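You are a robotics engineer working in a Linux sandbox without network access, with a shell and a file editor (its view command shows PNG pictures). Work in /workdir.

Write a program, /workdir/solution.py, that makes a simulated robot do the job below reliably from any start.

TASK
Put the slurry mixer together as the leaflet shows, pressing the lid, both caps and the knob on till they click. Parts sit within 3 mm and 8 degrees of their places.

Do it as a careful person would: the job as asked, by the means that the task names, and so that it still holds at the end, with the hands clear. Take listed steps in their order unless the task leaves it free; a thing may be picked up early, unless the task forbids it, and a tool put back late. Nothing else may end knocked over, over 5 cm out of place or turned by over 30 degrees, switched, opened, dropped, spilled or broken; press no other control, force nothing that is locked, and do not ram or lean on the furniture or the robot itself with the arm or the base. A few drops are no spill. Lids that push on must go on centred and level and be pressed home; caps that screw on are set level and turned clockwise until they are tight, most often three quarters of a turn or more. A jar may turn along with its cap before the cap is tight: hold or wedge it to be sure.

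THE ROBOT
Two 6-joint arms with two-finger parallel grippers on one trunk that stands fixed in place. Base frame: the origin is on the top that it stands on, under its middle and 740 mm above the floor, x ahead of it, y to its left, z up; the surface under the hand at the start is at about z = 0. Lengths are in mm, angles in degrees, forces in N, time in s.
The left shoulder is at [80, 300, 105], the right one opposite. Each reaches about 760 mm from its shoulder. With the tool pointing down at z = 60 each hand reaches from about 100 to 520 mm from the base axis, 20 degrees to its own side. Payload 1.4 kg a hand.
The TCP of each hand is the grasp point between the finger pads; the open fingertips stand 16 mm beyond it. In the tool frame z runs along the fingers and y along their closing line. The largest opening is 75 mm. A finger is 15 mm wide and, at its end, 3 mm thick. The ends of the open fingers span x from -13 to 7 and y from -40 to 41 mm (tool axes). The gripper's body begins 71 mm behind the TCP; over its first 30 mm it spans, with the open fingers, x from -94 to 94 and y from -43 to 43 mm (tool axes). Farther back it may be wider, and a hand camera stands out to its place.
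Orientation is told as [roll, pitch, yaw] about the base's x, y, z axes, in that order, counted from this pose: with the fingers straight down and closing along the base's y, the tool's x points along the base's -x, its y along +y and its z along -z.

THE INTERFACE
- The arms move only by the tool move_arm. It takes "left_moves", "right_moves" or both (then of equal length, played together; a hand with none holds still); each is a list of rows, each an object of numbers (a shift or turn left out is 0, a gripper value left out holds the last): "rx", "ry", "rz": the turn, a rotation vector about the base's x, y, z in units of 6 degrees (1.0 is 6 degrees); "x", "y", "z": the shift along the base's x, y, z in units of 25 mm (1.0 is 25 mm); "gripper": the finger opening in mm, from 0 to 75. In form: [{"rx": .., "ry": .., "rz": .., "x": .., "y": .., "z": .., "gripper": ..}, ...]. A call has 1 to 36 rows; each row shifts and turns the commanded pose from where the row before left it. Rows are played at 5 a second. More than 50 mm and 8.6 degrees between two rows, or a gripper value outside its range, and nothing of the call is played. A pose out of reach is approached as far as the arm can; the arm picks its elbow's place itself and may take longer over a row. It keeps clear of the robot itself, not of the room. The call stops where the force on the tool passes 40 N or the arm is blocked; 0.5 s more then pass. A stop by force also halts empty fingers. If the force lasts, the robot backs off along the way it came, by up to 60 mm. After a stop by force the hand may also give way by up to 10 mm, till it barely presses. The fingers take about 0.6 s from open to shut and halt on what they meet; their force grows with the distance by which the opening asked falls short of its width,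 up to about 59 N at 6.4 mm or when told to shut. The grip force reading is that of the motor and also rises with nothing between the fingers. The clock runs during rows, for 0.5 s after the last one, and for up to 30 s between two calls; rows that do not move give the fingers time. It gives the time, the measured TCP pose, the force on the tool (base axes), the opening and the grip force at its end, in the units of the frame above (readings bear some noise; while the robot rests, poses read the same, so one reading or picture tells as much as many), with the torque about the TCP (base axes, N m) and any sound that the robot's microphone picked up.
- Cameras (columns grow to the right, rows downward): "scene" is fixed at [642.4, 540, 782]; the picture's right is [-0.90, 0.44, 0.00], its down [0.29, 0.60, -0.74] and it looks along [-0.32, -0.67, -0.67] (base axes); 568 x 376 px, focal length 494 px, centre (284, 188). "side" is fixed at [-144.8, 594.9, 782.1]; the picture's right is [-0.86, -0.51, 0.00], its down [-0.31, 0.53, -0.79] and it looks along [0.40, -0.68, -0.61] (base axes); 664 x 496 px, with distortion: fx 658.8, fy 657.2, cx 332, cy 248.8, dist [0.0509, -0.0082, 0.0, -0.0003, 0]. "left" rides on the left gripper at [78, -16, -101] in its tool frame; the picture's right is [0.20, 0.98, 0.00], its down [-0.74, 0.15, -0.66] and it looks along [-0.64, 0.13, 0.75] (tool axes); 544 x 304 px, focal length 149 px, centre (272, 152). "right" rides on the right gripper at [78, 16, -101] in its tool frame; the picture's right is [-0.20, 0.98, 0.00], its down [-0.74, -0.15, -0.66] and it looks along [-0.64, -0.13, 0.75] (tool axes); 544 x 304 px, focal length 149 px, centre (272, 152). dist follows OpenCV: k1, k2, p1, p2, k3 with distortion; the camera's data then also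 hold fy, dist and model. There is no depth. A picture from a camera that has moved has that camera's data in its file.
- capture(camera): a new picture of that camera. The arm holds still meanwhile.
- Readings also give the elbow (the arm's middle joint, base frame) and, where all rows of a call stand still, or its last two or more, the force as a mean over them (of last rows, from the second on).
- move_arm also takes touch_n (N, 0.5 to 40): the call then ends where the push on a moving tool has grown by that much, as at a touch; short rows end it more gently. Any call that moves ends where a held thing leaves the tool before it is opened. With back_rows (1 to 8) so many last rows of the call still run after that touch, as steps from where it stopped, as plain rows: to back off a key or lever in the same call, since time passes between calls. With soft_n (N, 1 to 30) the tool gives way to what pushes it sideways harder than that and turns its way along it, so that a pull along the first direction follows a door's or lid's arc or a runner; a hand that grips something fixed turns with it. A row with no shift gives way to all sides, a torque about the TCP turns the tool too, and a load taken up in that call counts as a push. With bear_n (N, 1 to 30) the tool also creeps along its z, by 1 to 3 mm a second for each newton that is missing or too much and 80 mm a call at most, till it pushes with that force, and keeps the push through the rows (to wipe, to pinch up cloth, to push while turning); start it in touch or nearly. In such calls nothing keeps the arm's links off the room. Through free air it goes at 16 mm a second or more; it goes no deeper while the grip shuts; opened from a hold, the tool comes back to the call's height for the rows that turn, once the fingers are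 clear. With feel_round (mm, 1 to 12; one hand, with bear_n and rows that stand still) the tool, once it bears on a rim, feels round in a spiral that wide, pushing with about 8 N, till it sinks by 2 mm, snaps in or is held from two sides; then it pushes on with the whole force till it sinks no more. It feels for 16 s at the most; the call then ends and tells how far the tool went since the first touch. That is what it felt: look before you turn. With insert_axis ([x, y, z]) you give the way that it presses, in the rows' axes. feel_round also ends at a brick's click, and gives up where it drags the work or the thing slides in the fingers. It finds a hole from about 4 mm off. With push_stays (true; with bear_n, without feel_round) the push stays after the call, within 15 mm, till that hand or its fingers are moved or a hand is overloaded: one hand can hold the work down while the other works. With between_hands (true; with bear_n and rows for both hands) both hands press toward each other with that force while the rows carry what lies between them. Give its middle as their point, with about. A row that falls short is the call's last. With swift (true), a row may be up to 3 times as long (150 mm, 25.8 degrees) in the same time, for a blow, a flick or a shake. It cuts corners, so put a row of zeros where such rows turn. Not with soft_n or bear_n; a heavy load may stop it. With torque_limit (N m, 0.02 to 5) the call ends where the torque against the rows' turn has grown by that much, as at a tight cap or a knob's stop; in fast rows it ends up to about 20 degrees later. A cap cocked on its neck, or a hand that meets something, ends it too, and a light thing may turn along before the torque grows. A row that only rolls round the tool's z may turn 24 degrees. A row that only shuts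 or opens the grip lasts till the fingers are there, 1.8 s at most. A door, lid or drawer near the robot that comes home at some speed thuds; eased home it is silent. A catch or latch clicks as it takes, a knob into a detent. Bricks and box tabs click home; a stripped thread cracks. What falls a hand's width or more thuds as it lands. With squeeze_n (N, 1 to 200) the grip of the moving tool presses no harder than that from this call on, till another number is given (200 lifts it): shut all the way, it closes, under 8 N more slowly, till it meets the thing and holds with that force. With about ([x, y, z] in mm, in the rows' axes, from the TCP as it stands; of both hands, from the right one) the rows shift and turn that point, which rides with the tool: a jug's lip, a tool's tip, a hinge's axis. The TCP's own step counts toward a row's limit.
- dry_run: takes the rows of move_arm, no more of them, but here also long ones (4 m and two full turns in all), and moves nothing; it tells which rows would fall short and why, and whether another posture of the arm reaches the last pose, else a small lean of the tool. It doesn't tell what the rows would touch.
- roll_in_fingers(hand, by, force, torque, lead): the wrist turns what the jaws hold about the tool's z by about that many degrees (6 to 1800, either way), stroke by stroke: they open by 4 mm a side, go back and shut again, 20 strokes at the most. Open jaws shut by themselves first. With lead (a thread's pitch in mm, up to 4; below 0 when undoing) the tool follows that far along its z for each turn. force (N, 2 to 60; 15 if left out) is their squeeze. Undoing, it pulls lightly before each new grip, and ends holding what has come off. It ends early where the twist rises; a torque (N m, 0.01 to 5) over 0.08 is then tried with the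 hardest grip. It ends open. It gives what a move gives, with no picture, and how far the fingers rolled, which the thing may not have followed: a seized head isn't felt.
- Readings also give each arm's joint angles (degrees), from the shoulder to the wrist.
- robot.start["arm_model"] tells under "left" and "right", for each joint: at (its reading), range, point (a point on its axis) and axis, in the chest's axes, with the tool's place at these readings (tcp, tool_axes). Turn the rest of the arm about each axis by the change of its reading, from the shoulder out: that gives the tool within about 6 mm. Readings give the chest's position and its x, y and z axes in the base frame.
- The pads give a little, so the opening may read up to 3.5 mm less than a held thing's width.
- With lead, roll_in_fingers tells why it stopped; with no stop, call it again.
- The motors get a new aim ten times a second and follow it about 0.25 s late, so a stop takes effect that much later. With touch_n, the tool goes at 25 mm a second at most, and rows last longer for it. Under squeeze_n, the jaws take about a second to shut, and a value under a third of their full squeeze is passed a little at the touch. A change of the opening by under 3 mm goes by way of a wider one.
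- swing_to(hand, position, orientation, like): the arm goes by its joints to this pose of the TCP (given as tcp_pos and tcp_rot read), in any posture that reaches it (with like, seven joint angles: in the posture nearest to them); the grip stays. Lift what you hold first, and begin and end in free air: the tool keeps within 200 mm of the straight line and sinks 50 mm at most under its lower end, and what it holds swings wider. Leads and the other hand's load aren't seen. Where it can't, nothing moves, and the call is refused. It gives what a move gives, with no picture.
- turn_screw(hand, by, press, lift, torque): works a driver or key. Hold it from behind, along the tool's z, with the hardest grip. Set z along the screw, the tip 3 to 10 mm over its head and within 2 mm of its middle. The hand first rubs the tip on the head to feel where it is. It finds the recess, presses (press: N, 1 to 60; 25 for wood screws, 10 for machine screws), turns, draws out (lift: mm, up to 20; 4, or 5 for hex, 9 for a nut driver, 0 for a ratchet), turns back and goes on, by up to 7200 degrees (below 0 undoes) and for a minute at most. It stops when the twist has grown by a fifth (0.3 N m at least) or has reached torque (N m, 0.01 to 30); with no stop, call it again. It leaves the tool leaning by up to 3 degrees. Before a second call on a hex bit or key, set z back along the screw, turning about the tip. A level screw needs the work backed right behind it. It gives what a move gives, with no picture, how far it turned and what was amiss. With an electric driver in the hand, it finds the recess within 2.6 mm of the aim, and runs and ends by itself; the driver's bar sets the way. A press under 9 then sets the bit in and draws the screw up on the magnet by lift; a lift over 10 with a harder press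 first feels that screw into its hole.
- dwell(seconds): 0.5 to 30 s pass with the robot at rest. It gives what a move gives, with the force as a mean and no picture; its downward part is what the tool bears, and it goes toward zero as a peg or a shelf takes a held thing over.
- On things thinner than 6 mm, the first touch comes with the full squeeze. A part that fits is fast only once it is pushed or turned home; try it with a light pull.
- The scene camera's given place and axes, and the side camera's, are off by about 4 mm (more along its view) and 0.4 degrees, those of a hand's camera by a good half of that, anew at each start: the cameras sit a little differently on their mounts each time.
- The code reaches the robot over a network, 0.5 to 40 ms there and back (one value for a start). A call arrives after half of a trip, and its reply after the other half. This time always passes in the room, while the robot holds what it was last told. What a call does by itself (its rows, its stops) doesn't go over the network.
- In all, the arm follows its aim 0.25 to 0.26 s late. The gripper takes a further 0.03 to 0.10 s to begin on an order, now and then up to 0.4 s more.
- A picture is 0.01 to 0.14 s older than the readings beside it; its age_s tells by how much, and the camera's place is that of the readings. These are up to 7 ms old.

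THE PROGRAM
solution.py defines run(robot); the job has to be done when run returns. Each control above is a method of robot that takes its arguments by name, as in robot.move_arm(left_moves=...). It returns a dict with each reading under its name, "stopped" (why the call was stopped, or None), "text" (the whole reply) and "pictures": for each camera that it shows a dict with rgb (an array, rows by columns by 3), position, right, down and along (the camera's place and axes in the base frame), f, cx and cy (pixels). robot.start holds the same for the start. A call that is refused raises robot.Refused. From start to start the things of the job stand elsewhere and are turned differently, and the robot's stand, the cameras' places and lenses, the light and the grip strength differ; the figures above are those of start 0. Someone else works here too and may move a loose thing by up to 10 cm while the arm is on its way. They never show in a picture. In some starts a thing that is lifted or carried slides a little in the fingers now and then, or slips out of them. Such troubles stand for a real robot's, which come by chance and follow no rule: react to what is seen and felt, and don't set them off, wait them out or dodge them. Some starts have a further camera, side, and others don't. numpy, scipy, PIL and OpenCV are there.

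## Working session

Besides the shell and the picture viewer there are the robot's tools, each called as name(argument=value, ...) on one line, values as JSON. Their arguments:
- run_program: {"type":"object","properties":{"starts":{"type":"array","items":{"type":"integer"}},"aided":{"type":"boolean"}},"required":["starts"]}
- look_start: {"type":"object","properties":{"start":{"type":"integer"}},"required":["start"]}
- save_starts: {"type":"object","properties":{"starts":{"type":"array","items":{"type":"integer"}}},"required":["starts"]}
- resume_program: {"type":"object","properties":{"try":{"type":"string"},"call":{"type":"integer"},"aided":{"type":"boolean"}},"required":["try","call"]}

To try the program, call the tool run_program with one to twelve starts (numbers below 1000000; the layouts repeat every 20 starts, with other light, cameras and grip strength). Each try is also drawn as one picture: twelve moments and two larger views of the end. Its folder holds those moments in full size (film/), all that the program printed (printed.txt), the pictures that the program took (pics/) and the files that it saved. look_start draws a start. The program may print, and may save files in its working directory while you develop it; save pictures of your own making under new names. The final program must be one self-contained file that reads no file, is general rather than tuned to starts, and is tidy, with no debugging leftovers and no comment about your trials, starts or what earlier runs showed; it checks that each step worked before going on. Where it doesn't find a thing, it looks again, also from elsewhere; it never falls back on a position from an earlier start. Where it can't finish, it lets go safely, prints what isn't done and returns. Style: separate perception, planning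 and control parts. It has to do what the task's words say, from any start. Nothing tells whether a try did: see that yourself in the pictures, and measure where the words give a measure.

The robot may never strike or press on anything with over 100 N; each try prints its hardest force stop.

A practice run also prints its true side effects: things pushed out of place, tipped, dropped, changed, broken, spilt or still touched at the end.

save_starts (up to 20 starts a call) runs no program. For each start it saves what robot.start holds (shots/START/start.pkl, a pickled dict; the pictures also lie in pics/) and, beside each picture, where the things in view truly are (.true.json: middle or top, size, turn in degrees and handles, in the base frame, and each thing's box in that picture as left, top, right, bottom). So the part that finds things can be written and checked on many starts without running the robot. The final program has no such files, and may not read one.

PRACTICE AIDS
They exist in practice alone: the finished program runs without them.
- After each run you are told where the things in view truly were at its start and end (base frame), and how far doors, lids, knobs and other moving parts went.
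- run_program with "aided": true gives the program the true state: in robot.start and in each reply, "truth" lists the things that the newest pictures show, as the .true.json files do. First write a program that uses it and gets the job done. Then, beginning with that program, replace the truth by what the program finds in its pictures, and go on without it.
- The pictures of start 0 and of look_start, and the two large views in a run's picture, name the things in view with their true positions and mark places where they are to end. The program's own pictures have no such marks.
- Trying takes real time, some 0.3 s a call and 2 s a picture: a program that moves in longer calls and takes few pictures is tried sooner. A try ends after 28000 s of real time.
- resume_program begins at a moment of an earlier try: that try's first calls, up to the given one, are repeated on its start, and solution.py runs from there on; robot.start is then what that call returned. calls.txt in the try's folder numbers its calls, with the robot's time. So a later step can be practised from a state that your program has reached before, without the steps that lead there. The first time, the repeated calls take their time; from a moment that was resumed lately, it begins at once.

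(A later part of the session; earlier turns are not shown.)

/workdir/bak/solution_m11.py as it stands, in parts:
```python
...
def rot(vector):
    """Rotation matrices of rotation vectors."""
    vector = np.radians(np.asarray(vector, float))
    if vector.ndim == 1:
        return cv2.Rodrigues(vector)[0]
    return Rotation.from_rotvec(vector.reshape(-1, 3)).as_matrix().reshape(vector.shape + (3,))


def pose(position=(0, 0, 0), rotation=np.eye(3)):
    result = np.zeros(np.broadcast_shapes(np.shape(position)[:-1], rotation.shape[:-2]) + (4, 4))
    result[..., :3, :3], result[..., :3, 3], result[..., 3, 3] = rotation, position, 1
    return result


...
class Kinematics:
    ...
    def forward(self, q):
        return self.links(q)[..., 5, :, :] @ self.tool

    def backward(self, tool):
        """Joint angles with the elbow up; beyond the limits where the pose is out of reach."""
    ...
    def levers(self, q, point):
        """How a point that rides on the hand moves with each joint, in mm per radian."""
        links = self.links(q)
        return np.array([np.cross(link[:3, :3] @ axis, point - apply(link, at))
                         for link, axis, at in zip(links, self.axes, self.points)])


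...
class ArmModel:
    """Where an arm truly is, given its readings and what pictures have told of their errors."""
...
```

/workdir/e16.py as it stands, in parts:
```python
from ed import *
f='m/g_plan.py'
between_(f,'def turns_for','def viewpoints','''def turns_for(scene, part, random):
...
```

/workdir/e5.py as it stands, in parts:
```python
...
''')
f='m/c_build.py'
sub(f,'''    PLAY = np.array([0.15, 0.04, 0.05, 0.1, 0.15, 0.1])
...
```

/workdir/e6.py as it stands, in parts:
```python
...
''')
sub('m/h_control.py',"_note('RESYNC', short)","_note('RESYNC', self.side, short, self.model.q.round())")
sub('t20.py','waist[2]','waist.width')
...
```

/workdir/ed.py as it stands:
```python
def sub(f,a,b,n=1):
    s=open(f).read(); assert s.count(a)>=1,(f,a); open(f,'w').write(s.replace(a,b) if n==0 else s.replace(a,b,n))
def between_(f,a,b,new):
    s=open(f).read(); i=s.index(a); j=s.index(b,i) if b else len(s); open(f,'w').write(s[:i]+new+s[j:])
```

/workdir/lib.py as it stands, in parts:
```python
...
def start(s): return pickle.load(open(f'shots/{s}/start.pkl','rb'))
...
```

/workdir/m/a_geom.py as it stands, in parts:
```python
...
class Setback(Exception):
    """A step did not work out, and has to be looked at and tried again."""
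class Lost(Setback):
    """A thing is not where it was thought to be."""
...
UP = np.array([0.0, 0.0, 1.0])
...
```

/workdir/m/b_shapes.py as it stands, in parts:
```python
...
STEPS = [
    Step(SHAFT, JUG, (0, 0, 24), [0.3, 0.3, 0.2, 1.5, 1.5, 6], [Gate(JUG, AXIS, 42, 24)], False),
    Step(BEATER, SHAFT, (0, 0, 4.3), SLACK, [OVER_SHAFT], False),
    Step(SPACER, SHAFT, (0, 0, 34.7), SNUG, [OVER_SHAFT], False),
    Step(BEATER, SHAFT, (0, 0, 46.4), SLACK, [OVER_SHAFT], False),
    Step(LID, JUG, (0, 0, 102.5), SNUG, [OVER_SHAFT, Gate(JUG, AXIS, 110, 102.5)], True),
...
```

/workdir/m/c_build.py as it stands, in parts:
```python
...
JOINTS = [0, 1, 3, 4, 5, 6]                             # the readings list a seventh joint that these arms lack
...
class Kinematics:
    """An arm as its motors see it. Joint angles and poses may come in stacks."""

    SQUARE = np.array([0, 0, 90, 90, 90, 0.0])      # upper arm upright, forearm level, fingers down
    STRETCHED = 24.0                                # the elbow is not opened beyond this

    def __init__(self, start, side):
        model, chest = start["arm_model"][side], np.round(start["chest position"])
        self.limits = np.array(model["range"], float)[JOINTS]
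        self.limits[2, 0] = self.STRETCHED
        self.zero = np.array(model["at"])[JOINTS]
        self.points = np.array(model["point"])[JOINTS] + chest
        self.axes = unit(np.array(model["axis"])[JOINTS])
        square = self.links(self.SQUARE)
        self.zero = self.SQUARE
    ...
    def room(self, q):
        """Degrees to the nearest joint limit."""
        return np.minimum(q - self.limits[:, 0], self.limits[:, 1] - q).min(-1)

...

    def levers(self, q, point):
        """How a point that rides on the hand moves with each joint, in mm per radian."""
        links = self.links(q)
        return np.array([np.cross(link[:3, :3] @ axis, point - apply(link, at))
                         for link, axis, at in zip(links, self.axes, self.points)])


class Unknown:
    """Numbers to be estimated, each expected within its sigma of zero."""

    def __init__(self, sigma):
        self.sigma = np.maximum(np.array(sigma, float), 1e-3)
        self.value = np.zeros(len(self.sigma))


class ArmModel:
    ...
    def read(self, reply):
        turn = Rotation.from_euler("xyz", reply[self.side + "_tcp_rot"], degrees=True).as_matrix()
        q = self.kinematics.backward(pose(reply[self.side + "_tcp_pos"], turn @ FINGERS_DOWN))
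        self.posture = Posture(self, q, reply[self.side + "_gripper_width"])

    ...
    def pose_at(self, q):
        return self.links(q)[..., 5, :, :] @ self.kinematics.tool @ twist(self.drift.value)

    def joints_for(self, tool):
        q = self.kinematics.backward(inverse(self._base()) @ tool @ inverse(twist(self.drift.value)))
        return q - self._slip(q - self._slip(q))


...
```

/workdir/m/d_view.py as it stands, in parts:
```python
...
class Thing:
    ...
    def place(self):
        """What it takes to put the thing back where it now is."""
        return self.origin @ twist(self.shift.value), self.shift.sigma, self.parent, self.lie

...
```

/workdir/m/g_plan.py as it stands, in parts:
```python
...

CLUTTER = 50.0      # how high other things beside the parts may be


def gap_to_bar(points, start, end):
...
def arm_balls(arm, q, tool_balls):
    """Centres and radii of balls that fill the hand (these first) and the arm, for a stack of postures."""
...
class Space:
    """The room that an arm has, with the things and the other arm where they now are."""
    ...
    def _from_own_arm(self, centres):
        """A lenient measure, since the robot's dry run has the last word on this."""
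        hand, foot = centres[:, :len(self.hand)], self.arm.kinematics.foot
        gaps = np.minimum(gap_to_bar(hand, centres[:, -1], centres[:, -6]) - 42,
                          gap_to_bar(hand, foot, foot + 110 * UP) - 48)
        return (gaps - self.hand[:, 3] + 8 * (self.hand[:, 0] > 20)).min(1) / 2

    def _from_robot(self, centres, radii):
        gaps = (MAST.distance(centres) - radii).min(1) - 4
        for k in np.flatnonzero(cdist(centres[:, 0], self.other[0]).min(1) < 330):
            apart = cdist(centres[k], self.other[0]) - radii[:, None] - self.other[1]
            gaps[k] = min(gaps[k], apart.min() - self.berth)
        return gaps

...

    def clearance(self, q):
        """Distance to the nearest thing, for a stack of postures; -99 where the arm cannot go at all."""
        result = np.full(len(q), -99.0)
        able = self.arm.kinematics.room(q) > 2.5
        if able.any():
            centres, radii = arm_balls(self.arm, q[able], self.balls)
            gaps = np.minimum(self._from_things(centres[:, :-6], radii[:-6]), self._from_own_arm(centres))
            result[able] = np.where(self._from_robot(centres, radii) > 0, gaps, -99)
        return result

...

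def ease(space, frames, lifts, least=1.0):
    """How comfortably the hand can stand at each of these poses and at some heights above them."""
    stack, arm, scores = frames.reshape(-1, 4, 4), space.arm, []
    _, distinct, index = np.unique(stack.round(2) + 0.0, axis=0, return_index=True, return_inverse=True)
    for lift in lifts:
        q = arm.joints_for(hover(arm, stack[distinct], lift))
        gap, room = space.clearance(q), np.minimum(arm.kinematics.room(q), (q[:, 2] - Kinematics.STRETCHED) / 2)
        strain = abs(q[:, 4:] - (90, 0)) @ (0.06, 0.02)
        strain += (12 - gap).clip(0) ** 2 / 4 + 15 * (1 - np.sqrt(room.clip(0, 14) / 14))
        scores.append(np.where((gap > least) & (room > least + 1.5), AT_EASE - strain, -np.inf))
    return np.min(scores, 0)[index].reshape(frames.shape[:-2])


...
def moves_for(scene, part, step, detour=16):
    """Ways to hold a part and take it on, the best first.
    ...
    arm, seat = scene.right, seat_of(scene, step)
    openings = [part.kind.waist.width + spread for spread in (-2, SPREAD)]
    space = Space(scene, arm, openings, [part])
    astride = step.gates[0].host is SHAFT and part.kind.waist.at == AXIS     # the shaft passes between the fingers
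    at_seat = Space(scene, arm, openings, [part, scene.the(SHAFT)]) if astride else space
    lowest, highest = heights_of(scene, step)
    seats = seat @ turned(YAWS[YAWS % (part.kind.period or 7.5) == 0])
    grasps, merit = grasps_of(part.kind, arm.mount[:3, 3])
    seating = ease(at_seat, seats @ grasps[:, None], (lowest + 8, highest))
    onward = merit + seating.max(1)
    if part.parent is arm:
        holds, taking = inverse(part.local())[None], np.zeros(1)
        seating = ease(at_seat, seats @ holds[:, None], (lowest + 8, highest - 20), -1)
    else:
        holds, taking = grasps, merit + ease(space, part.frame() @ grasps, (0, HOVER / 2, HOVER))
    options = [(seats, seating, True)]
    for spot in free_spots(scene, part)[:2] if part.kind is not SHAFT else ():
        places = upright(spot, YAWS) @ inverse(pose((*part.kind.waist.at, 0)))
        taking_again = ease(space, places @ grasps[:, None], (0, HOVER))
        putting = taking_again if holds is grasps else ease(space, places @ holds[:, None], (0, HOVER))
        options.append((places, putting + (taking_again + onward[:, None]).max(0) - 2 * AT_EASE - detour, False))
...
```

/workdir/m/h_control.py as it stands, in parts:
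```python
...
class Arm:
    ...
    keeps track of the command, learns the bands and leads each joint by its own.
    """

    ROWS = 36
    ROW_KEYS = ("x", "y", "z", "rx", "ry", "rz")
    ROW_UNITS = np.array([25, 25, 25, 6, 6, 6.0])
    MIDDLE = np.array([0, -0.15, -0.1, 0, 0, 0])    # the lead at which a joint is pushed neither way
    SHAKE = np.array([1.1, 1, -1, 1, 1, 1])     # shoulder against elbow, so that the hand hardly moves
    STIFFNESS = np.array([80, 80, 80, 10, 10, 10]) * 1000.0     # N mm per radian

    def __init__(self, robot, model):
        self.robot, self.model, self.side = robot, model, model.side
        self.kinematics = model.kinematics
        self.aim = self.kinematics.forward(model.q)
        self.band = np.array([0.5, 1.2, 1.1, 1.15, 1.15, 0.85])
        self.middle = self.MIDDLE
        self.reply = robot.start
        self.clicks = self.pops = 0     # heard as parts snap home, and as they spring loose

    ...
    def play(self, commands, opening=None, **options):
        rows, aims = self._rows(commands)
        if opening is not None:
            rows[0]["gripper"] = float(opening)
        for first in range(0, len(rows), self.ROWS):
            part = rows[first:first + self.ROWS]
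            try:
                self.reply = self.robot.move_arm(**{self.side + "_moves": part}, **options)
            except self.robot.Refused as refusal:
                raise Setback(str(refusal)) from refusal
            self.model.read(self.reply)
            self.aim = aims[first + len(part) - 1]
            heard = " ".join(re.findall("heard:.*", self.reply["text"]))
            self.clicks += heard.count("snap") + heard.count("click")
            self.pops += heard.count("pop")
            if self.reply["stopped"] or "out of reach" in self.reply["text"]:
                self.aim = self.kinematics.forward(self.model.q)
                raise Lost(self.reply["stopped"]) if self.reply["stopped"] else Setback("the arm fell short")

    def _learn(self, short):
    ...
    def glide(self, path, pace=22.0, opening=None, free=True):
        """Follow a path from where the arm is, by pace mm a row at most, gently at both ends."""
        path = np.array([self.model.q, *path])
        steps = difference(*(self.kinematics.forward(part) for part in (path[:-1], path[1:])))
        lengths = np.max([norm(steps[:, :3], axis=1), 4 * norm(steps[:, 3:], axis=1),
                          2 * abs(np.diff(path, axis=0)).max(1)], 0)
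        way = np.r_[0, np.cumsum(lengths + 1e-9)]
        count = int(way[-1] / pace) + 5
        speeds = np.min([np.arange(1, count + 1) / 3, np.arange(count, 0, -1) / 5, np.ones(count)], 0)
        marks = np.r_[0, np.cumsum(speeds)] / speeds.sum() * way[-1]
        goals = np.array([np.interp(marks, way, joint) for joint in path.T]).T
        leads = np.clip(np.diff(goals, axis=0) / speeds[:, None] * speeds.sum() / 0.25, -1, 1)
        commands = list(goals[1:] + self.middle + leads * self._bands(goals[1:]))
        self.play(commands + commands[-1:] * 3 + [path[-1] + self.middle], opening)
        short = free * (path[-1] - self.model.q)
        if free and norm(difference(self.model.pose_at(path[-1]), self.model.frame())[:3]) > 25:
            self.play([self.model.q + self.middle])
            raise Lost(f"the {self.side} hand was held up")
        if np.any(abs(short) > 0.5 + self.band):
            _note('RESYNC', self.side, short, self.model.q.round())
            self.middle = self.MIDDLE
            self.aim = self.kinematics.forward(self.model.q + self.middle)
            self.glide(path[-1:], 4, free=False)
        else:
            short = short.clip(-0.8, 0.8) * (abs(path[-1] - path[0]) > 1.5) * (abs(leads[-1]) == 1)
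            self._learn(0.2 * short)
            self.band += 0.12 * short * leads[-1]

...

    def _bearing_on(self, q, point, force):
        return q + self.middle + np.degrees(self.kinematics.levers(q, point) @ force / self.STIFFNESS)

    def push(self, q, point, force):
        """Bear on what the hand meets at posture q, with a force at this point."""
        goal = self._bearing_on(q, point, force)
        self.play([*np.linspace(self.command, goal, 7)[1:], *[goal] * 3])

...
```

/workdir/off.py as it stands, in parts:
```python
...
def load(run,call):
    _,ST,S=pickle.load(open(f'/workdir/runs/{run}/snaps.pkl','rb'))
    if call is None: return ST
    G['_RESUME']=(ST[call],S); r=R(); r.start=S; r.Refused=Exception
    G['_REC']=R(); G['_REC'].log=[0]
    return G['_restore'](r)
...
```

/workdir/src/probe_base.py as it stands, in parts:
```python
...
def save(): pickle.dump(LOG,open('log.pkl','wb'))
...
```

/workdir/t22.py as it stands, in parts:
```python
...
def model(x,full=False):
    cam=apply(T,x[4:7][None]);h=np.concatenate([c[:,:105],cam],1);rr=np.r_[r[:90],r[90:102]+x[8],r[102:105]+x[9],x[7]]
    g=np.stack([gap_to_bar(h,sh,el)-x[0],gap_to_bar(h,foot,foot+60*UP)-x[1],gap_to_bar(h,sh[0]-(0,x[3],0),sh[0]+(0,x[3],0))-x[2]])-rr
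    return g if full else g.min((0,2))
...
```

```bash
cd /workdir && cat off.py; cat > /tmp/lead.py <<'EOF'
import sys; sys.path.insert(0,'/workdir')
import pickle,numpy as np,re
import importlib.util
sp=importlib.util.spec_from_file_location('s','/workdir/bak/solution_m11.py'); S=importlib.util.module_from_spec(sp); sp.loader.exec_module(S)
np.set_printoptions(precision=2,suppress=True,linewidth=200)
def data(run,upto=10**9):
    L=pickle.load(open(f'runs/{run}/log.pkl','rb'))
    m=S.ArmModel(L[0][2],'right'); K=m.kinematics
    aim=K.forward(m.q); out=[]
    for i,(n,kw,o) in enumerate(L[:upto]):
        if n!='move_arm' or 'right_moves' not in kw or 'refused' in o: continue
        for r in kw['right_moves']:
            st=np.array([r.get(k,0) for k in ("x","y","z","rx","ry","rz")])*[25,25,25,6,6,6]
            aim=S.pose(aim[:3,3]+st[:3],S.rot(st[3:])@aim[:3,:3])
        q=np.array(o['right_joint angles'])[S.JOINTS]
        if o['stopped'] or 'out of reach' in o['text']: break
        links=K.links(q); p=K.forward(q)[:3,3]
        tau=K.levers(q,p)@np.array(o['right_ft_force'])/1000+np.array([l[:3,:3]@a for l,a in zip(links,K.axes)])@np.array(o['right_wrist_torque'])
        out.append((i,*(K.backward(aim)-q),*tau))
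    return np.array(out)
if __name__=='__main__':
  for run in ['042_start310','042_start312','042_start315','042_start317']:
    D=data(run)
    print(run,len(D))
    for j in range(6):
        A=np.c_[D[:,7+j],np.ones(len(D))]; c=np.linalg.lstsq(A,D[:,1+j],rcond=None)[0]
        r=D[:,1+j]-A@c
        print('  j',j,'K %.1f'%(-180/np.pi/c[0]),'off %.2f'%c[1],'res sd %.2f max %.2f'%(r.std(),abs(r).max()),'range',D[:,1+j].min().round(1),D[:,1+j].max().round(1))
EOF
timeout 300 python3 /tmp/lead.py
```

```text
import pickle,glob,numpy as np,sys
G={}
exec(''.join(open(f).read() for f in sorted(glob.glob('/workdir/m/[a-z]_*.py'))),G)
class R: pass
def load(run,call):
    _,ST,S=pickle.load(open(f'/workdir/runs/{run}/snaps.pkl','rb'))
    if call is None: return ST
    G['_RESUME']=(ST[call],S); r=R(); r.start=S; r.Refused=Exception
    G['_REC']=R(); G['_REC'].log=[0]
    return G['_restore'](r)
globals().update({k:v for k,v in G.items() if not k.startswith('__')})
042_start310 110
  j 0 K 582.3 off -0.00 res sd 0.13 max 0.59 range -0.3 0.6
  j 1 K 86.1 off -0.05 res sd 0.31 max 0.92 range -0.6 3.8
  j 2 K 88.5 off -0.11 res sd 0.33 max 1.21 range -0.7 4.1
  j 3 K 27.6 off 0.15 res sd 1.39 max 7.14 range -1.1 12.2
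  j 4 K 261.9 off 0.04 res sd 0.18 max 0.53 range -0.5 0.5
  j 5 K 75.7 off 0.09 res sd 0.15 max 0.53 range -0.2 0.7
042_start312 193
  j 0 K 631.5 off -0.06 res sd 0.12 max 0.38 range -0.4 0.3
  j 1 K 94.1 off -0.04 res sd 0.33 max 1.06 range -1.2 3.4
  j 2 K 110.3 off -0.06 res sd 0.33 max 1.74 range -1.1 3.9
  j 3 K 71.8 off 0.11 res sd 0.91 max 5.69 range -1.7 6.7
  j 4 K 352.4 off -0.07 res sd 0.23 max 1.11 range -0.7 1.1
  j 5 K 40.5 off -0.06 res sd 0.21 max 0.89 range -1.3 0.9
042_start315 190
  j 0 K 739.6 off 0.00 res sd 0.14 max 0.65 range -0.6 0.7
  j 1 K 89.7 off -0.13 res sd 0.39 max 1.96 range -1.4 4.5
  j 2 K 115.5 off -0.11 res sd 0.33 max 1.53 range -1.3 3.5
  j 3 K 100.3 off 0.09 res sd 0.97 max 6.30 range -1.3 7.4
  j 4 K 32.8 off 0.02 res sd 0.34 max 2.09 range -2.9 1.6
  j 5 K 30.3 off 0.10 res sd 0.24 max 1.22 range -0.8 1.9
042_start317 171
  j 0 K 1370.6 off -0.03 res sd 0.10 max 0.36 range -0.3 0.3
  j 1 K 86.2 off -0.11 res sd 0.33 max 1.07 range -0.8 4.2
  j 2 K 98.9 off -0.14 res sd 0.31 max 1.29 range -1.0 3.9
  j 3 K 76.0 off 0.09 res sd 1.03 max 6.71 range -1.1 7.4
  j 4 K 739.6 off -0.05 res sd 0.22 max 0.85 range -0.9 0.8
  j 5 K 42.7 off 0.04 res sd 0.16 max 0.70 range -0.5 0.8
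```

```bash
cd /workdir && sed -n 268,274p runs/042_start310/calls.txt; cat > solution.py <<'EOF'
def show(n,r):
    print(n,r['time'],r['right_tcp_pos'],r['right_tcp_rot'],r['right_ft_force'],r['right_joint angles'],[l for l in r['text'].split('\n') if not l.startswith(('left','right_','chest','time'))])
def run(robot):
    r=robot.start; show('start',r)
    def sync(r):
        try:
            r=robot.swing_to(hand='right',position=r['right_tcp_pos'],orientation=r['right_tcp_rot'],like=r['right_joint angles']); show('swing',r)
        except robot.Refused as e: print('refused',e)
        return r
    r=sync(r)
    r=robot.move_arm(right_moves=[{'gripper':32},{},{},{}]); show('open',r)
    r=robot.move_arm(right_moves=[{'z':0.4}]*6+[{}]*2); show('up',r)
    r=sync(r)
    r=sync(r)
    r=robot.move_arm(right_moves=[{'z':0.4}]*2+[{}]*2); show('up',r)
    r=robot.move_arm(right_moves=[{'z':-0.4}]*2+[{}]*2); show('down',r)
    r=robot.move_arm(right_moves=[{'x':-0.5,'y':-0.5}]*16+[{}]*2); show('in',r)
    r=sync(r)
    r=robot.move_arm(right_moves=[{'x':0.5,'y':0.5}]*4+[{}]*2); show('out',r)
EOF
```

```text
268 630.9 s move_arm
269 633.2 s move_arm
270 634.8 s move_arm
271 636.1 s move_arm
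272 640.3 s move_arm
273 641.4 s move_arm
274 642.8 s move_arm
```

resume_program(try="runs/042_start310", call=270)

```text
start 310: the program ran to its end; ended at 649 s after 10 calls; force stops 0; side effects: none; picture: runs/043_start310/film.png
truly, at the start (base frame, mm): mixer jug middle [301.0, -112.0, 55.0], turned -87.0 degrees; square shaft middle [451.0, -9.0, 81.0], turned -70.0 degrees; wire beater middle [110.0, -101.0, 15.0], turned -13.0 degrees; beater spacer middle [388.0, -174.0, 6.0], turned 179.0 degrees; wire beater middle [264.0, 25.0, 15.0], turned 114.0 degrees; shaft bush middle [185.0, -131.0, 12.0], turned 177.0 degrees; mixer crank middle [280.0, -300.0, 12.0], turned 128.0 degrees; mixer lid middle [395.0, -291.0, 13.0], turned -114.0 degrees; shaft cap middle [196.0, -175.0, 8.0], turned 12.0 degrees; crank knob middle [212.0, -231.0, 14.0], turned -120.0 degrees; spout cap middle [219.0, -59.0, 8.0], turned -36.0 degrees; broccoli crown middle [386.0, 279.0, 29.0], turned -146.0 degrees; broccoli crown middle [386.0, 207.0, 29.0], turned -99.0 degrees; pineapple chunk middle [312.0, 279.0, 18.0], turned -177.0 degrees; pineapple chunk middle [313.0, 206.0, 18.0], turned -130.0 degrees; vegetable board middle [314.0, 207.0, 5.0], turned -90.0 degrees
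truly, at the end (base frame, mm): mixer jug middle [302.0, -112.0, 55.0], turned -87.0 degrees; square shaft middle [301.0, -93.0, 83.0], turned -87.0 degrees; wire beater middle [301.0, -92.0, 43.0], turned -84.0 degrees; beater spacer middle [301.0, -92.0, 65.0], turned -176.0 degrees; wire beater middle [301.0, -92.0, 85.0], turned 92.0 degrees; shaft bush middle [185.0, -131.0, 12.0], turned 177.0 degrees; mixer crank middle [280.0, -300.0, 12.0], turned 128.0 degrees; mixer lid middle [300.0, -93.0, 115.0], turned -87.0 degrees; shaft cap middle [196.0, -175.0, 8.0], turned 12.0 degrees; crank knob middle [212.0, -231.0, 14.0], turned -120.0 degrees; spout cap middle [267.0, -94.0, 124.0], turned -13.0 degrees; shaft stand middle [451.0, -11.0, 11.0], turned -71.0 degrees; broccoli crown middle [386.0, 135.0, 29.0], turned -52.0 degrees; pineapple chunk middle [314.0, 133.0, 18.0], turned -83.0 degrees; mushroom cap middle [242.0, 135.0, 21.0], turned -145.0 degrees; broccoli crown middle [386.0, 207.0, 29.0], turned -99.0 degrees
start 634.8 [255.0, -101.2, 131.7] [10.0, -48.0, 34.4] [-0.1, 2.8, 14.8] [42.2, -33.3, 0.0, 137.7, 26.9, 85.8, 5.2] ["right hand out of reach, approached as far as the arm can: row 5 (row 5: the arm would meet the robot's body; short by 3.0 mm and 1.0 degrees)", "right joints allow a turn about the tool's z of: [120.0, 0.0]"]
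swing 635.6 [257.4, -97.4, 139.3] [10.7, -49.9, 34.0] [-0.9, -1.3, 2.5] [42.4, -33.9, 0.0, 137.5, 25.8, 85.8, 5.4] []
open 637.2 [257.8, -98.0, 138.7] [10.7, -49.7, 33.9] [-1.6, -0.9, -0.8] [42.2, -33.8, 0.0, 137.4, 25.9, 85.7, 5.4] ["right joints allow a turn about the tool's z of: [120.0, -130.0]"]
up 639.3 [255.1, -100.3, 189.6] [10.5, -48.7, 34.2] [-1.4, -1.9, -3.2] [42.2, -32.5, 0.0, 124.6, 38.5, 85.6, 5.3] ["right joints allow a turn about the tool's z of: [120.0, -130.0]"]
swing 640.0 [255.1, -100.5, 189.7] [10.5, -48.7, 34.1] [0.5, -0.4, 0.5] [42.1, -32.5, 0.0, 124.6, 38.5, 85.5, 5.3] []
swing 640.8 [255.1, -100.5, 189.7] [10.5, -48.7, 34.1] [0.0, 0.3, -0.9] [42.1, -32.5, 0.0, 124.6, 38.5, 85.5, 5.3] []
up 642.1 [254.8, -100.9, 207.3] [10.7, -49.5, 34.0] [-2.2, -1.8, -4.0] [42.1, -32.3, 0.0, 120.9, 41.2, 85.5, 5.2] ["right joints allow a turn about the tool's z of: [120.0, -130.0]"]
down 643.5 [252.8, -103.2, 190.6] [10.3, -47.8, 34.2] [0.8, 0.5, 3.4] [42.0, -32.5, 0.0, 123.8, 40.1, 85.5, 5.3] ["right joints allow a turn about the tool's z of: [120.0, -130.0]"]
in 646.4 [134.4, -228.9, 185.0] [9.4, -48.2, 32.4] [-1.2, 0.6, -4.3] [-9.4, -64.3, 0.0, 126.0, 84.5, 52.2, -34.2] ['right hand out of reach, approached as far as the arm can: row 11 (row 11: joint 4 at its end (1 is at the shoulder); short by 19.0 mm and 0.0 degrees)', "right joints allow a turn about the tool's z of: [0.0, 0.0]"]
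swing 647.2 [130.1, -225.8, 184.3] [10.5, -47.9, 33.0] [-0.2, -1.2, 0.7] [-7.9, -64.3, 0.0, 125.9, 85.1, 52.0, -33.8] []
out 648.9 [178.5, -181.6, 187.2] [9.5, -48.3, 33.1] [0.0, -3.3, 2.9] [38.8, -57.0, 0.0, 129.9, 58.3, 84.8, 3.8] ["right joints allow a turn about the tool's z of: [140.0, -160.0]"]
```

```bash
cd /workdir && cat > /tmp/pg.py <<'EOF'
import sys; sys.path.insert(0,'/workdir')
from off import *
import glob,re
job=load('042_start310',235); sc=job.scene; arm=sc.right; K=arm.kinematics
sp=Space(sc,arm,[20])
def gap(q):
    c,r=arm_balls(arm,np.atleast_2d(q),sp.balls); return sp._from_own_arm(c), sp._from_robot(c,r)
def scan(run,verbose=False):
    L=pickle.load(open(f'runs/{run}/log.pkl','rb'))
    notes=open(f'runs/{run}/notes.txt').read().split('\n')
    pr={int(l.split()[0]):l.split()[2] for l in notes if ' press ' in l}
    aim=K.forward(np.array(L[0][2]['right_joint angles'])[JOINTS]); out=[]
    for i,(n,kw,o) in enumerate(L):
        if n!='move_arm' or 'right_moves' not in kw or 'refused' in o: continue
        A=[]
        for r in kw['right_moves']:
            st=np.array([r.get(k,0) for k in ("x","y","z","rx","ry","rz")])*[25,25,25,6,6,6]
            aim=pose(aim[:3,3]+st[:3],rot(st[3:])@aim[:3,:3]); A.append(aim)
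        q=np.array(o['right_joint angles'])[JOINTS]
        if i in pr:
            Q=K.backward(np.array(A)); g=gap(Q)[0]
            if verbose: print(i,pr[i],q,Q[g.argmin()].round(1),gap(q)[0].round(1),g.round(1))
            out.append('%s%s:%.0f/%.0f'%(pr[i],'*'*('snap' in o['text'] or 'click' in o['text']),g.min(),K.room(Q).min()))
        if o['stopped'] or 'out of reach' in o['text']: aim=K.forward(q)
    print(run,' '.join(x for x in out if '*' in x))
scan('042_start310',True)
for r in sorted(glob.glob('runs/042_*')+glob.glob('runs/039_*')): scan(r[5:])
EOF
timeout 500 python3 /tmp/pg.py
```

```text
228 8 [ 40.8  -6.3 109.1  50.2  90.6   7. ] [ 40.7  -4.9 110.6  53.3  90.6   7. ] [63.4] [62.9 61.6 60.4 59.1 57.9 56.6 56.6 56.6 56.6]
229 14 [ 40.8  -6.3 109.2  50.4  90.6   7. ] [ 40.7  -3.6 112.   55.9  90.6   7. ] [62.9] [55.6 54.7 53.7 52.8 51.8 50.9 50.9 50.9 50.9]
230 20 [ 40.7  -6.1 109.3  50.7  90.5   6.9] [ 40.7  -2.3 113.4  58.4  90.5   7. ] [62.3] [49.9 49.  48.1 47.1 46.2 45.3 45.3 45.3 45.3]
268 8 [ 42.1 -33.9 137.5  26.2  85.7   5.3] [ 42.  -32.4 139.6  33.2  86.    5.1] [38.3] [36.5 33.9 31.3 28.6 26.1 23.5 23.5 23.5 23.5]
269 14 [ 42.2 -33.4 137.6  26.8  85.8   5.3] [ 42.  -31.2 141.4  39.   86.4   5. ] [37.2] [21.5 19.6 17.7 15.8 14.  12.1 12.1 12.1 12.1]
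042_start310 20*:45/30
039_start240 14*:18/25 14*:27/21 14*:26/19
039_start241 20*:53/30 14*:52/29 14*:59/23 8.00*:56/41
039_start243 20*:63/28 14*:52/29 14*:60/22
039_start244 20*:84/29 14*:72/26 14*:94/11 8.00*:73/22
039_start245 20*:49/27 14*:38/28 14*:47/25 8.00*:44/38
039_start247 20*:57/30
039_start248 20*:56/26 14*:77/18 14*:56/18
039_start249 20*:46/31 14*:74/12 14*:55/24 8.00*:52/25
039_start250 20*:45/29 14*:20/40 14*:54/23 8.00*:48/29
039_start251 20*:57/29 14*:83/15 14*:81/14
039_start255 20*:91/24 14*:62/30 14*:67/31
039_start256 20*:76/30 14*:85/33 14*:75/24 8.00*:76/33
042_start247 20*:61/29 14*:95/17 14*:62/23
042_start304 20*:84/29 14*:73/26 14*:91/8 9.50*:70/19
042_start310 20*:45/30
042_start311 20*:56/28 14*:79/13 14*:78/6 8.00*:71/24
042_start312 20*:36/28 14*:28/29 14*:44/21 8.00*:46/23
042_start313 20*:52/30 14*:48/28 14*:45/46 8.00*:57/27
042_start314 20*:51/32 14*:52/27 14*:59/21 8.00*:61/24
042_start315 20*:91/23 14*:61/30 14*:66/31 8.00*:67/28
042_start316 20*:75/29 14*:79/28 14*:74/22 8.00*:73/24
042_start317 20*:55/29 14*:49/34 14*:60/23 8.00*:59/25
042_start318 20*:46/26 14*:45/25 14*:51/20
042_start319 20*:55/31 14*:54/31 14*:65/27 8.00*:61/30
```

```bash
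cd /workdir && cat > /tmp/e3.py <<'EOF'
import sys; sys.path.insert(0,'/workdir')
from ed import *
f='m/c_build.py'
between_(f,'    def levers(self, q, point):','\n\nclass Unknown','''    def leads(self, q, point, force):
        """How far each joint's command has to lead it for the hand to bear on a point with a force."""
        links = self.links(q)
        axes, pivots = (np.einsum("...jab,jb->...ja", links[..., :3, :3], v) for v in (self.axes, self.points))
        levers = np.cross(axes, point[..., None, :] - pivots - links[..., :3, 3])
        return np.degrees(levers @ force / self.STIFFNESS)
''')
sub(f,'''# the elbow is not opened beyond this
''','''# the elbow is not opened beyond this
    STIFFNESS = np.repeat([80000, 10000], 3)        # N mm per radian
''')
f='m/h_control.py'
sub(f,'''    STIFFNESS = np.array([80, 80, 80, 10, 10, 10]) * 1000.0     # N mm per radian
''','')
between_(f,'    def _bearing_on','    def push','')
sub(f,'self._bearing_on(q, point, force)','q + self.middle + self.kinematics.leads(q, point, force)',0)
sub(f,'''                self.aim = self.kinematics.forward(self.model.q)
                raise Lost(self.reply["stopped"]) if self.reply["stopped"] else Setback("the arm fell short")
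''','''                self._relax()
                raise Lost(self.reply["stopped"]) if self.reply["stopped"] else Setback("the arm fell short")

    def _relax(self):
        """Bring the command back to where the hand is, however far off it may be."""
        at, turn, joints = (self.reply[f"{self.side}_{name}"] for name in ("tcp_pos", "tcp_rot", "joint angles"))
        self.aim, self.middle = self.kinematics.forward(self.model.q), self.MIDDLE
        if not self.reply["stopped"]:
            with suppress(self.robot.Refused):
                self.model.read(self.robot.swing_to(hand=self.side, position=at, orientation=turn, like=joints))
''')
sub(f,'''            self.play([self.model.q + self.middle])
            raise Lost''','''            self._relax()
            raise Lost''')
sub(f,'''            self.middle = self.MIDDLE
            self.aim = self.kinematics.forward(self.model.q + self.middle)
''','''            self._relax()
''')
f='m/g_plan.py'
sub(f,'''    def clearance(self, q):
        """Distance to the nearest thing, for a stack of postures; -99 where the arm cannot go at all."""
''','''    def pressing_room(self, q):
        """How far from the arm itself the hand's command stays when it leads these postures to press down."""
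        commands = q + self.arm.kinematics.leads(q, self.arm.pose_at(q)[:, :3, 3], -HARDEST_PRESS * UP)
        return self._from_own_arm(arm_balls(self.arm, commands, self.balls)[0])

    def clearance(self, q):
        """Distance to the nearest thing, for a stack of postures; -99 where the arm cannot go at all."""
''')
sub(f,'''CLUTTER = 50.0      # how high other things beside the parts may be
''','''CLUTTER = 50.0          # how high other things beside the parts may be
HARDEST_PRESS = 26.0    # N, on a part in the fingers
''')
sub(f,'def ease(space, frames, lifts, least=1.0):','def ease(space, frames, lifts, least=1.0, presses=False):')
sub(f,'''        strain = abs(q[:, 4:]''','''        if presses:
            gap = np.minimum(gap, space.pressing_room(q))
        strain = abs(q[:, 4:]''')
sub(f,'(lowest + 8, highest))','(lowest + 8, highest), presses=step.clicks)')
sub(f,'(lowest + 8, highest - 20), -1)','(lowest + 8, highest - 20), -1, step.clicks)')
EOF
python3 /tmp/e3.py; grep -n "levers\|STIFF" m/*.py; grep -c RESYNC runs/0{37,38,39,42}_*/notes.txt | grep -v ":0"; grep -h -B2 -A2 RESYNC runs/042_start31[1-9]/notes.txt runs/039_start2[45][0-6]/notes.txt | cut -c1-200 | head -30
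cat > /tmp/t1.py <<'EOF'
import sys,time; sys.path.insert(0,'/workdir')
from off import *
for run in ['042_start310','039_start240','042_start312','039_start250']:
  for call,st in load(run,None).items():
    step=STEPS[st['done']]
    if not step.clicks: continue
    job=load(run,call); sc=job.scene; arm=sc.right
    part=next(t for t in sc.things if t.kind is step.kind)
    t=time.time(); M=moves_for(sc,part,step); m=M[0]
    q=arm.joints_for(m.place@m.hold)
    print(run,step.kind.name,len(M),'%.1f'%m.score,m.final,q.round(),Space(sc,arm,[20]).pressing_room(q[None]).round(),'%.1fs'%(time.time()-t))
EOF
timeout 550 python3 /tmp/t1.py; grep -h " grasp " runs/{042_start310,039_start240,042_start312,039_start250}/notes.txt | grep "lid\|cap\|knob"
```

```text
m/c_build.py:45:    STIFFNESS = np.repeat([80000, 10000], 3)        # N mm per radian
m/c_build.py:108:        levers = np.cross(axes, point[..., None, :] - pivots - links[..., :3, 3])
m/c_build.py:109:        return np.degrees(levers @ force / self.STIFFNESS)
m/i_job.py:249:        The knob gets light, short strokes. A hard one levers the shaft cap off, and under
runs/037_start179/notes.txt:15
runs/037_start182/notes.txt:5
runs/037_start201/notes.txt:2
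runs/037_start207/notes.txt:6
runs/038_start211/notes.txt:1
runs/038_start215/notes.txt:2
runs/038_start216/notes.txt:3
runs/038_start219/notes.txt:6
runs/039_start247/notes.txt:13
runs/039_start251/notes.txt:1
runs/042_start304/notes.txt:1
runs/042_start310/notes.txt:1
runs/042_start311/notes.txt:1
runs/042_start313/notes.txt:1
runs/042_start314/notes.txt:2
runs/042_start319/notes.txt:13
379 drift [0. 0. 0. 0. 0. 0.]
379 hold 0.63 0.74 [-0.61  0.33  0.65 -0.4   1.01 -0.11] [-1.72 -0.    2.8  -0.24  3.51 -0.05] 19.80
381 RESYNC right [-0.95  0.34 -0.13  0.55 -1.07 -0.26] [ 21.   5.  85.  84.  75. 107.]
383 drift [ 0.6 -0.8  0.9 -0.4 -0.2 -0.3]
383 hold 0.60 0.73 [-0.56  0.42  0.7   0.74  1.68  0.21] [-2.14 -0.09  3.55  0.08  4.3   0.03] 19.80
--
434 TEXT stops so far: 1
435 TEXT stops so far: 1
435 RESYNC left [-0.89  0.49 -1.96  0.58 -1.11 -0.68] [ 21.  -5.  90.  83.  91. -59.]
436 TEXT stops so far: 1
438 TEXT stops so far: 1
--
222 TEXT stopped in row 8 (right hand): the held thing left the tool; the commanded pose is now the measured one
222 SETBACK stopped in row 8 (right hand): the held thing left the tool; the commanded pose is now the measured one
225 RESYNC right [-1.33  1.61 -3.19  1.87 -2.16 -0.52] [  1. -22.  98.  68.  92.   1.]
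233 RESYNC right [ 0.01 -0.76  1.66 -0.99 -0.17  0.22] [  5.  34.  39.  85.  85. -90.]
254 confirm knob 0.76 [-0.15  0.26 -0.   -0.   -0.    0.  ]
254 confirm spout cap 0.78 [ 0.17 -0.29 -0.   -0.   -0.    0.  ]
--
24 RESYNC right [0.17 0.27 0.13 4.   0.08 0.12] [  5.  33.  41.  80.  85. -90.]
27 RESYNC right [-2.22  0.08 -2.42 -2.49 -2.12 -3.64] [  22.   -5.   90.   86.  102. -108.]
32 RESYNC right [-0.33 -0.76  1.83  0.92 -0.08  0.09] [10. 21. 56. 83. 90. 10.]
35 RESYNC right [-1.08  0.74 -1.38  1.33 -1.6  -1.13] [ 36.  24.  53.  83.  82. -29.]
38 RESYNC right [-0.29  0.39 -0.86 -2.37 -0.11 -0.61] [ 58.  -5.  89.  86.  95. -19.]
41 RESYNC right [-0.7  -1.88  2.23 -0.95 -1.22 -0.35] [51. 30. 50. 71. 91. 60.]
44 RESYNC right [-0.35 -0.51  2.19  3.36 -1.16 -0.61] [ 35.  34.  39.  81. 101. 106.]
47 RESYNC right [-0.58  0.46 -2.43 -0.84  0.82  1.13] [ 56.  10.  72.  85.  79. 111.]
50 RESYNC right [ 0.38 -0.68  0.93 -1.94  0.05  1.04] [ 25.  -4.  87.  86.  80. 111.]
53 find lid 0.49 [ 301.87 -269.29   -0.  ]
53 find knob 0.72 [108.99   0.25  -0.  ]
042_start310 lid 886 49.3 True [ 41.  -5. 108.  51.  91.   8.] [43.] 2.1s
042_start310 spout cap 161 36.0 True [ 50. -28. 132.  32.  99.  12.] [7.] 2.6s
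039_start240 lid 889 46.7 True [ 36. -26. 123.  57.  94.   7.] [12.] 2.1s
039_start240 spout cap 821 41.3 True [ 47. -29. 124.  61. 101.  24.] [21.] 2.2s
039_start240 shaft cap 898 49.0 True [ 34. -24. 113.  65.  88.  -6.] [16.] 2.0s
039_start240 knob 812 45.5 True [ 27. -31. 116.  69.  91.  -1.] [10.] 2.4s
042_start312 lid 786 47.1 True [ 35. -10. 112.  53.  88.   1.] [32.] 2.3s
042_start312 spout cap 883 40.9 True [ 38. -17. 117.  55.  90.   4.] [22.] 2.4s
042_start312 shaft cap 819 48.4 True [ 35.  -9. 103.  61.  88.   0.] [36.] 2.0s
042_start312 knob 812 44.5 True [ 28. -11. 105.  62.  88.   1.] [34.] 2.2s
039_start250 lid 883 49.3 True [ 41.  -5. 108.  52.  91.   8.] [42.] 2.0s
039_start250 spout cap 182 36.4 True [ 49. -28. 132.  32.  99.  12.] [6.] 2.5s
039_start250 shaft cap 942 47.5 True [40. -4. 99. 59. 87. -1.] [42.] 2.2s
039_start250 knob 997 43.8 True [ 33.  -9. 103.  60.  88.   2.] [37.] 2.2s
188 grasp lid 49.32 True tilt 25 [ -1.   1. 126.  27.  84.  -8.] [ 41.  -6. 109.  51.  91.   7.]
235 grasp spout cap 36.73 True tilt 45 [ 71. -17. 151.  10. 118.  37.] [ 45. -30. 133.  30.  90.   4.]
193 grasp lid 46.90 True tilt 25 [  6.  11. 113.  43.  69. -63.] [ 34. -26. 123.  57.  90.  -2.]
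247 grasp spout cap 41.24 True tilt 25 [ -3.  22. 103.  28.  90.  -3.] [ 47. -29. 124.  61. 102.  24.]
393 grasp shaft cap 48.99 True tilt 25 [12. 26. 98. 30. 90. -3.] [ 34. -24. 114.  65.  88.  -5.]
431 grasp knob 45.54 True tilt 25 [ 58.  -1. 129.  26.  89.  -2.] [ 27. -31. 117.  69.  90.  -1.]
195 grasp lid 47.01 True tilt 25 [  7. -14. 138.  48. 113.  73.] [ 35. -10. 113.  53.  88.   1.]
242 grasp spout cap 40.89 True tilt 25 [ 35. -39. 155.  44. 103.  35.] [ 38. -17. 118.  54.  89.   4.]
389 grasp shaft cap 48.37 True tilt 25 [  2.  15. 113.  27.  90.   4.] [ 35.  -8. 103.  61.  87.  -1.]
423 grasp knob 44.40 True tilt 25 [ 76.   8. 119.  27.  89.   5.] [ 27. -12. 105.  61.  88.   0.]
184 grasp lid 49.33 True tilt 25 [ -1.   1. 126.  27.  84.  -7.] [ 41.  -6. 108.  51.  90.   7.]
238 grasp spout cap 37.06 True tilt 45 [ 69. -19. 153.   6. 112.  29.] [ 45. -30. 133.  31.  90.   4.]
402 grasp shaft cap 47.47 True tilt 25 [ 50. -33. 152.  40. 101.  32.] [40. -4. 99. 59. 87.  0.]
442 grasp knob 43.77 True tilt 25 [ 33. -40. 153.  47. 103.  37.] [ 33. -10. 104.  60.  88.   2.]
```

```bash
cd /workdir && cat > /tmp/rs.py <<'EOF'
import sys; sys.path.insert(0,'/workdir')
from off import *
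import glob
for f in sorted(glob.glob('runs/03[789]_*/notes.txt')+glob.glob('runs/042_*/notes.txt')):
    ls=[l for l in open(f) if 'RESYNC' in l]
    if not ls: continue
    i=int(ls[0].split()[0]); side=ls[0].split()[2]
    L=pickle.load(open(f.replace('notes.txt','log.pkl'),'rb'))
    o=L[i][2]; prev=[x for x in L[:i] if 'time' in x[2]][-1][2]
    stops=[k for k,x in enumerate(L[:i]) if x[2].get('stopped') or 'out of reach' in x[2].get('text','') and x[0]=='move_arm']
    print(f[5:17],ls[0].strip(),o[side+'_tcp_pos'],o[side+'_ft_force'],o[side+'_wrist_torque'],'stops',stops[-2:])
EOF
timeout 550 python3 /tmp/rs.py
```

```text
037_start179 24 RESYNC right [ 0.   -0.75  1.21  3.85  0.1  -0.07] [  5.  34.  40.  80.  85. -90.] [553.2, -286.1, 233.2] [5.0, 0.2, 1.8] [0.02, -0.33, 0.02] stops []
037_start182 266 RESYNC left [-0.02 -1.88  3.01 -0.31 -0.13 -0.02] [34. 51. 29. 68. 87. -3.] [511.0, -9.0, 150.6] [4.2, -3.1, 2.4] [0.01, -0.06, -0.01] stops []
037_start201 24 RESYNC right [-0.03 -0.65  1.83 -0.34 -0.08 -0.16] [  5.  34.  39.  84.  85. -90.] [537.8, -287.6, 230.0] [2.3, 0.2, 2.8] [-0.03, -0.02, -0.04] stops []
037_start207 38 RESYNC right [-0.04 -0.81  1.7  -0.5   0.    0.15] [ 35.  34.  39.  85. 100. 105.] [451.8, -9.3, 230.6] [3.5, 2.2, 4.0] [0.01, 0.03, -0.01] stops []
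038_start211 407 RESYNC right [-0.31  0.84 -1.95  1.66 -0.55 -0.35] [ 55.   6. 122.  77.  84.   8.] [121.2, -173.0, 65.8] [-0.8, -0.7, -0.4] [0.0, 0.0, -0.03] stops [394]
038_start215 450 RESYNC right [ 0.1   0.54 -0.41 -1.09  0.58 -1.8 ] [ 50.  -6. 119.  59.  90. 104.] [211.0, -53.3, 93.4] [-1.3, -0.9, -1.6] [-0.01, 0.05, -0.05] stops []
038_start216 186 RESYNC right [-0.15 -1.2   1.81 -0.64 -0.25 -0.21] [ 35.  34.  39.  85. 100. 105.] [452.4, -8.8, 227.8] [5.0, 3.9, 3.8] [-0.04, 0.02, 0.02] stops []
038_start219 24 RESYNC right [-0.01  0.83 -1.82  3.5   0.23 -0.09] [  5.  32.  43.  80.  85. -90.] [543.3, -286.4, 228.2] [3.2, 0.2, 1.3] [0.02, -0.16, 0.01] stops []
039_start247 389 RESYNC right [ 0.56 -0.11 -0.89 -2.13  0.07  0.87] [118. -31. 134.  76. 107.  94.] [-0.1, -169.9, 90.1] [-1.0, -0.7, 0.0] [0.01, 0.02, 0.0] stops [387]
039_start251 471 RESYNC right [ 0.02  0.75 -1.68  1.29 -0.65 -0.02] [ 55.   6. 122.  77.  84.   7.] [121.7, -174.9, 64.1] [-0.4, -1.4, -1.3] [0.0, -0.02, 0.01] stops [461]
042_start304 415 RESYNC right [-0.09 -1.    1.75 -0.53 -0.24  0.01] [  5.  34.  39.  85.  85. -90.] [537.8, -287.7, 226.7] [5.6, 0.6, 4.2] [0.01, 0.0, -0.04] stops []
042_start310 275 RESYNC right [ 0.27 -0.15 -1.25 -0.68 -2.42 -0.19] [ 40. -32. 130.  56.  92.   4.] [212.2, -174.4, 117.9] [-2.5, -5.1, 19.6] [0.53, -0.72, -0.17] stops [270, 273]
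042_start311 381 RESYNC right [-0.95  0.34 -0.13  0.55 -1.07 -0.26] [ 21.   5.  85.  84.  75. 107.] [330.9, -104.1, 209.7] [0.1, 0.0, -0.6] [0.05, -0.02, 0.06] stops [357, 365]
042_start313 435 RESYNC left [-0.89  0.49 -1.96  0.58 -1.11 -0.68] [ 21.  -5.  90.  83.  91. -59.] [318.6, 245.3, 212.2] [-0.7, 0.7, -0.4] [-0.01, 0.03, -0.03] stops [428]
042_start314 225 RESYNC right [-1.33  1.61 -3.19  1.87 -2.16 -0.52] [  1. -22.  98.  68.  92.   1.] [310.0, -300.1, 244.2] [-1.3, 0.5, -1.4] [-0.02, 0.0, -0.01] stops [222]
042_start319 24 RESYNC right [0.17 0.27 0.13 4.   0.08 0.12] [  5.  33.  41.  80.  85. -90.] [549.9, -287.8, 235.7] [-6.7, -0.5, -6.3] [0.01, -0.39, -0.01] stops []
```

```bash
cd /workdir && python3 - <<'EOF'
import sys; sys.path.insert(0,'/workdir')
from ed import *
sub('m/h_control.py','''        if not self.reply["stopped"]:
            with suppress(self.robot.Refused):
                self.model''','''        with suppress(self.robot.Refused):
            self.model''')
EOF
cat > solution.py <<'EOF'
def run(robot):
    print(robot.start["text"][-700:])
    for c in ("scene","side","right"):
        try: robot.capture(camera=c)
        except robot.Refused as e: print(e)
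EOF
```

```text
(no output)
```

resume_program(try="runs/042_start319", call=24)

```text
start 319: the program ran to its end; ended at 60 s after 3 calls; force stops 0; side effects: none; picture: runs/044_start319/film.png
truly, at the start (base frame, mm): mixer jug middle [354.0, -115.0, 55.0], turned -86.0 degrees; square shaft middle [461.0, 1.0, 81.0], turned -83.0 degrees; wire beater middle [226.0, -66.0, 15.0], turned -28.0 degrees; beater spacer middle [225.0, -167.0, 6.0], turned -126.0 degrees; wire beater middle [356.0, 18.0, 15.0], turned -74.0 degrees; shaft bush middle [484.0, -188.0, 12.0], turned -157.0 degrees; mixer crank middle [128.0, -48.0, 12.0], turned -164.0 degrees; mixer lid middle [315.0, -268.0, 13.0], turned 97.0 degrees; shaft cap middle [489.0, -240.0, 8.0], turned 78.0 degrees; crank knob middle [116.0, -2.0, 14.0], turned 173.0 degrees; spout cap middle [175.0, -160.0, 8.0], turned -110.0 degrees; broccoli crown middle [386.0, 279.0, 29.0], turned -146.0 degrees; broccoli crown middle [386.0, 207.0, 29.0], turned -99.0 degrees; pineapple chunk middle [312.0, 279.0, 18.0], turned -177.0 degrees; pineapple chunk middle [313.0, 206.0, 18.0], turned -130.0 degrees; vegetable board middle [314.0, 207.0, 5.0], turned -90.0 degrees
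truly, at the end (base frame, mm): mixer jug middle [354.0, -115.0, 55.0], turned -86.0 degrees; square shaft middle [461.0, 1.0, 81.0], turned -83.0 degrees; wire beater middle [226.0, -66.0, 15.0], turned -28.0 degrees; beater spacer middle [225.0, -167.0, 6.0], turned -126.0 degrees; wire beater middle [356.0, 18.0, 15.0], turned -74.0 degrees; shaft bush middle [484.0, -188.0, 12.0], turned -157.0 degrees; mixer crank middle [128.0, -48.0, 12.0], turned -164.0 degrees; mixer lid middle [315.0, -268.0, 13.0], turned 97.0 degrees; shaft cap middle [489.0, -240.0, 8.0], turned 78.0 degrees; crank knob middle [116.0, -2.0, 14.0], turned 173.0 degrees; spout cap middle [175.0, -160.0, 8.0], turned -110.0 degrees; mixer leaflet middle [630.0, -135.0, 133.0], turned -90.0 degrees; pineapple chunk middle [312.0, 279.0, 18.0], turned -177.0 degrees; broccoli crown middle [386.0, 279.0, 29.0], turned -146.0 degrees; mushroom cap middle [242.0, 279.0, 21.0], turned 121.0 degrees; pineapple chunk middle [313.0, 206.0, 18.0], turned -130.0 degrees
t_tcp_rot: [0.3, -35.2, 0.0]
left_ft_force: [1.2, -1.0, 1.2]
left_wrist_torque: [0.04, 0.04, 0.06]
left_gripper_width: 0.0
left_finger_force: 45.6
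left_joint angles: [-0.1, -20.0, 0.0, 94.9, 70.0, 90.3, -0.1]
left_elbow: [-10.1, 300.2, 353.1]
right_tcp_pos: [549.7, -287.8, 235.8]
right_tcp_rot: [-26.5, -4.5, 97.2]
right_ft_force: [-6.1, -0.5, -6.1]
right_wrist_torque: [0.01, -0.35, -0.03]
right_gripper_width: 0.0
right_finger_force: 42.3
right_joint angles: [4.8, 32.7, 0.0, 40.9, 80.0, 84.9, -90.1]
right_elbow: [222.2, -285.9, 327.0]
right joints allow a turn about the tool's z of: [10.0, -20.0]
chest position: [0.1, 0.0, 104.9]
chest axes: [[1.0, 0.0, 0.0], [0.0, 1.0, 0.0], [0.0, 0.0, 1.0]]
```

```bash
cd /workdir && ls runs/044_start319/pics runs/044_start319/film | tail -30; python3 - <<'EOF'
from PIL import Image
import glob
fs=sorted(glob.glob('runs/044_start319/pics/*.png'))[-3:]+sorted(glob.glob('runs/044_start319/film/*.png'))[-1:]
W=Image.new('RGB',(1500,1100))
for i,f in enumerate(fs):
    im=Image.open(f).convert('RGB'); im.thumbnail((750,550)) if im.width>750 else None
    if im.width<750: im=im.resize((750,int(im.height*750/im.width)))
    W.paste(im,(750*(i%2),550*(i//2)))
W.save('v/a.png'); print(fs)
EOF
```

```text
runs/044_start319/film:
00_0s.png
01_6s.png
02_13s.png
03_18s.png
04_25s.png
05_30s.png
06_39s.png
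07_46s.png
08_52s.png
09_60s.png
10_60s.png
11_60s.png

runs/044_start319/pics:
035_scene.json
035_scene.png
036_side.json
036_side.png
037_right.json
037_right.png
['runs/044_start319/pics/035_scene.png', 'runs/044_start319/pics/036_side.png', 'runs/044_start319/pics/037_right.png', 'runs/044_start319/film/11_60s.png']
```

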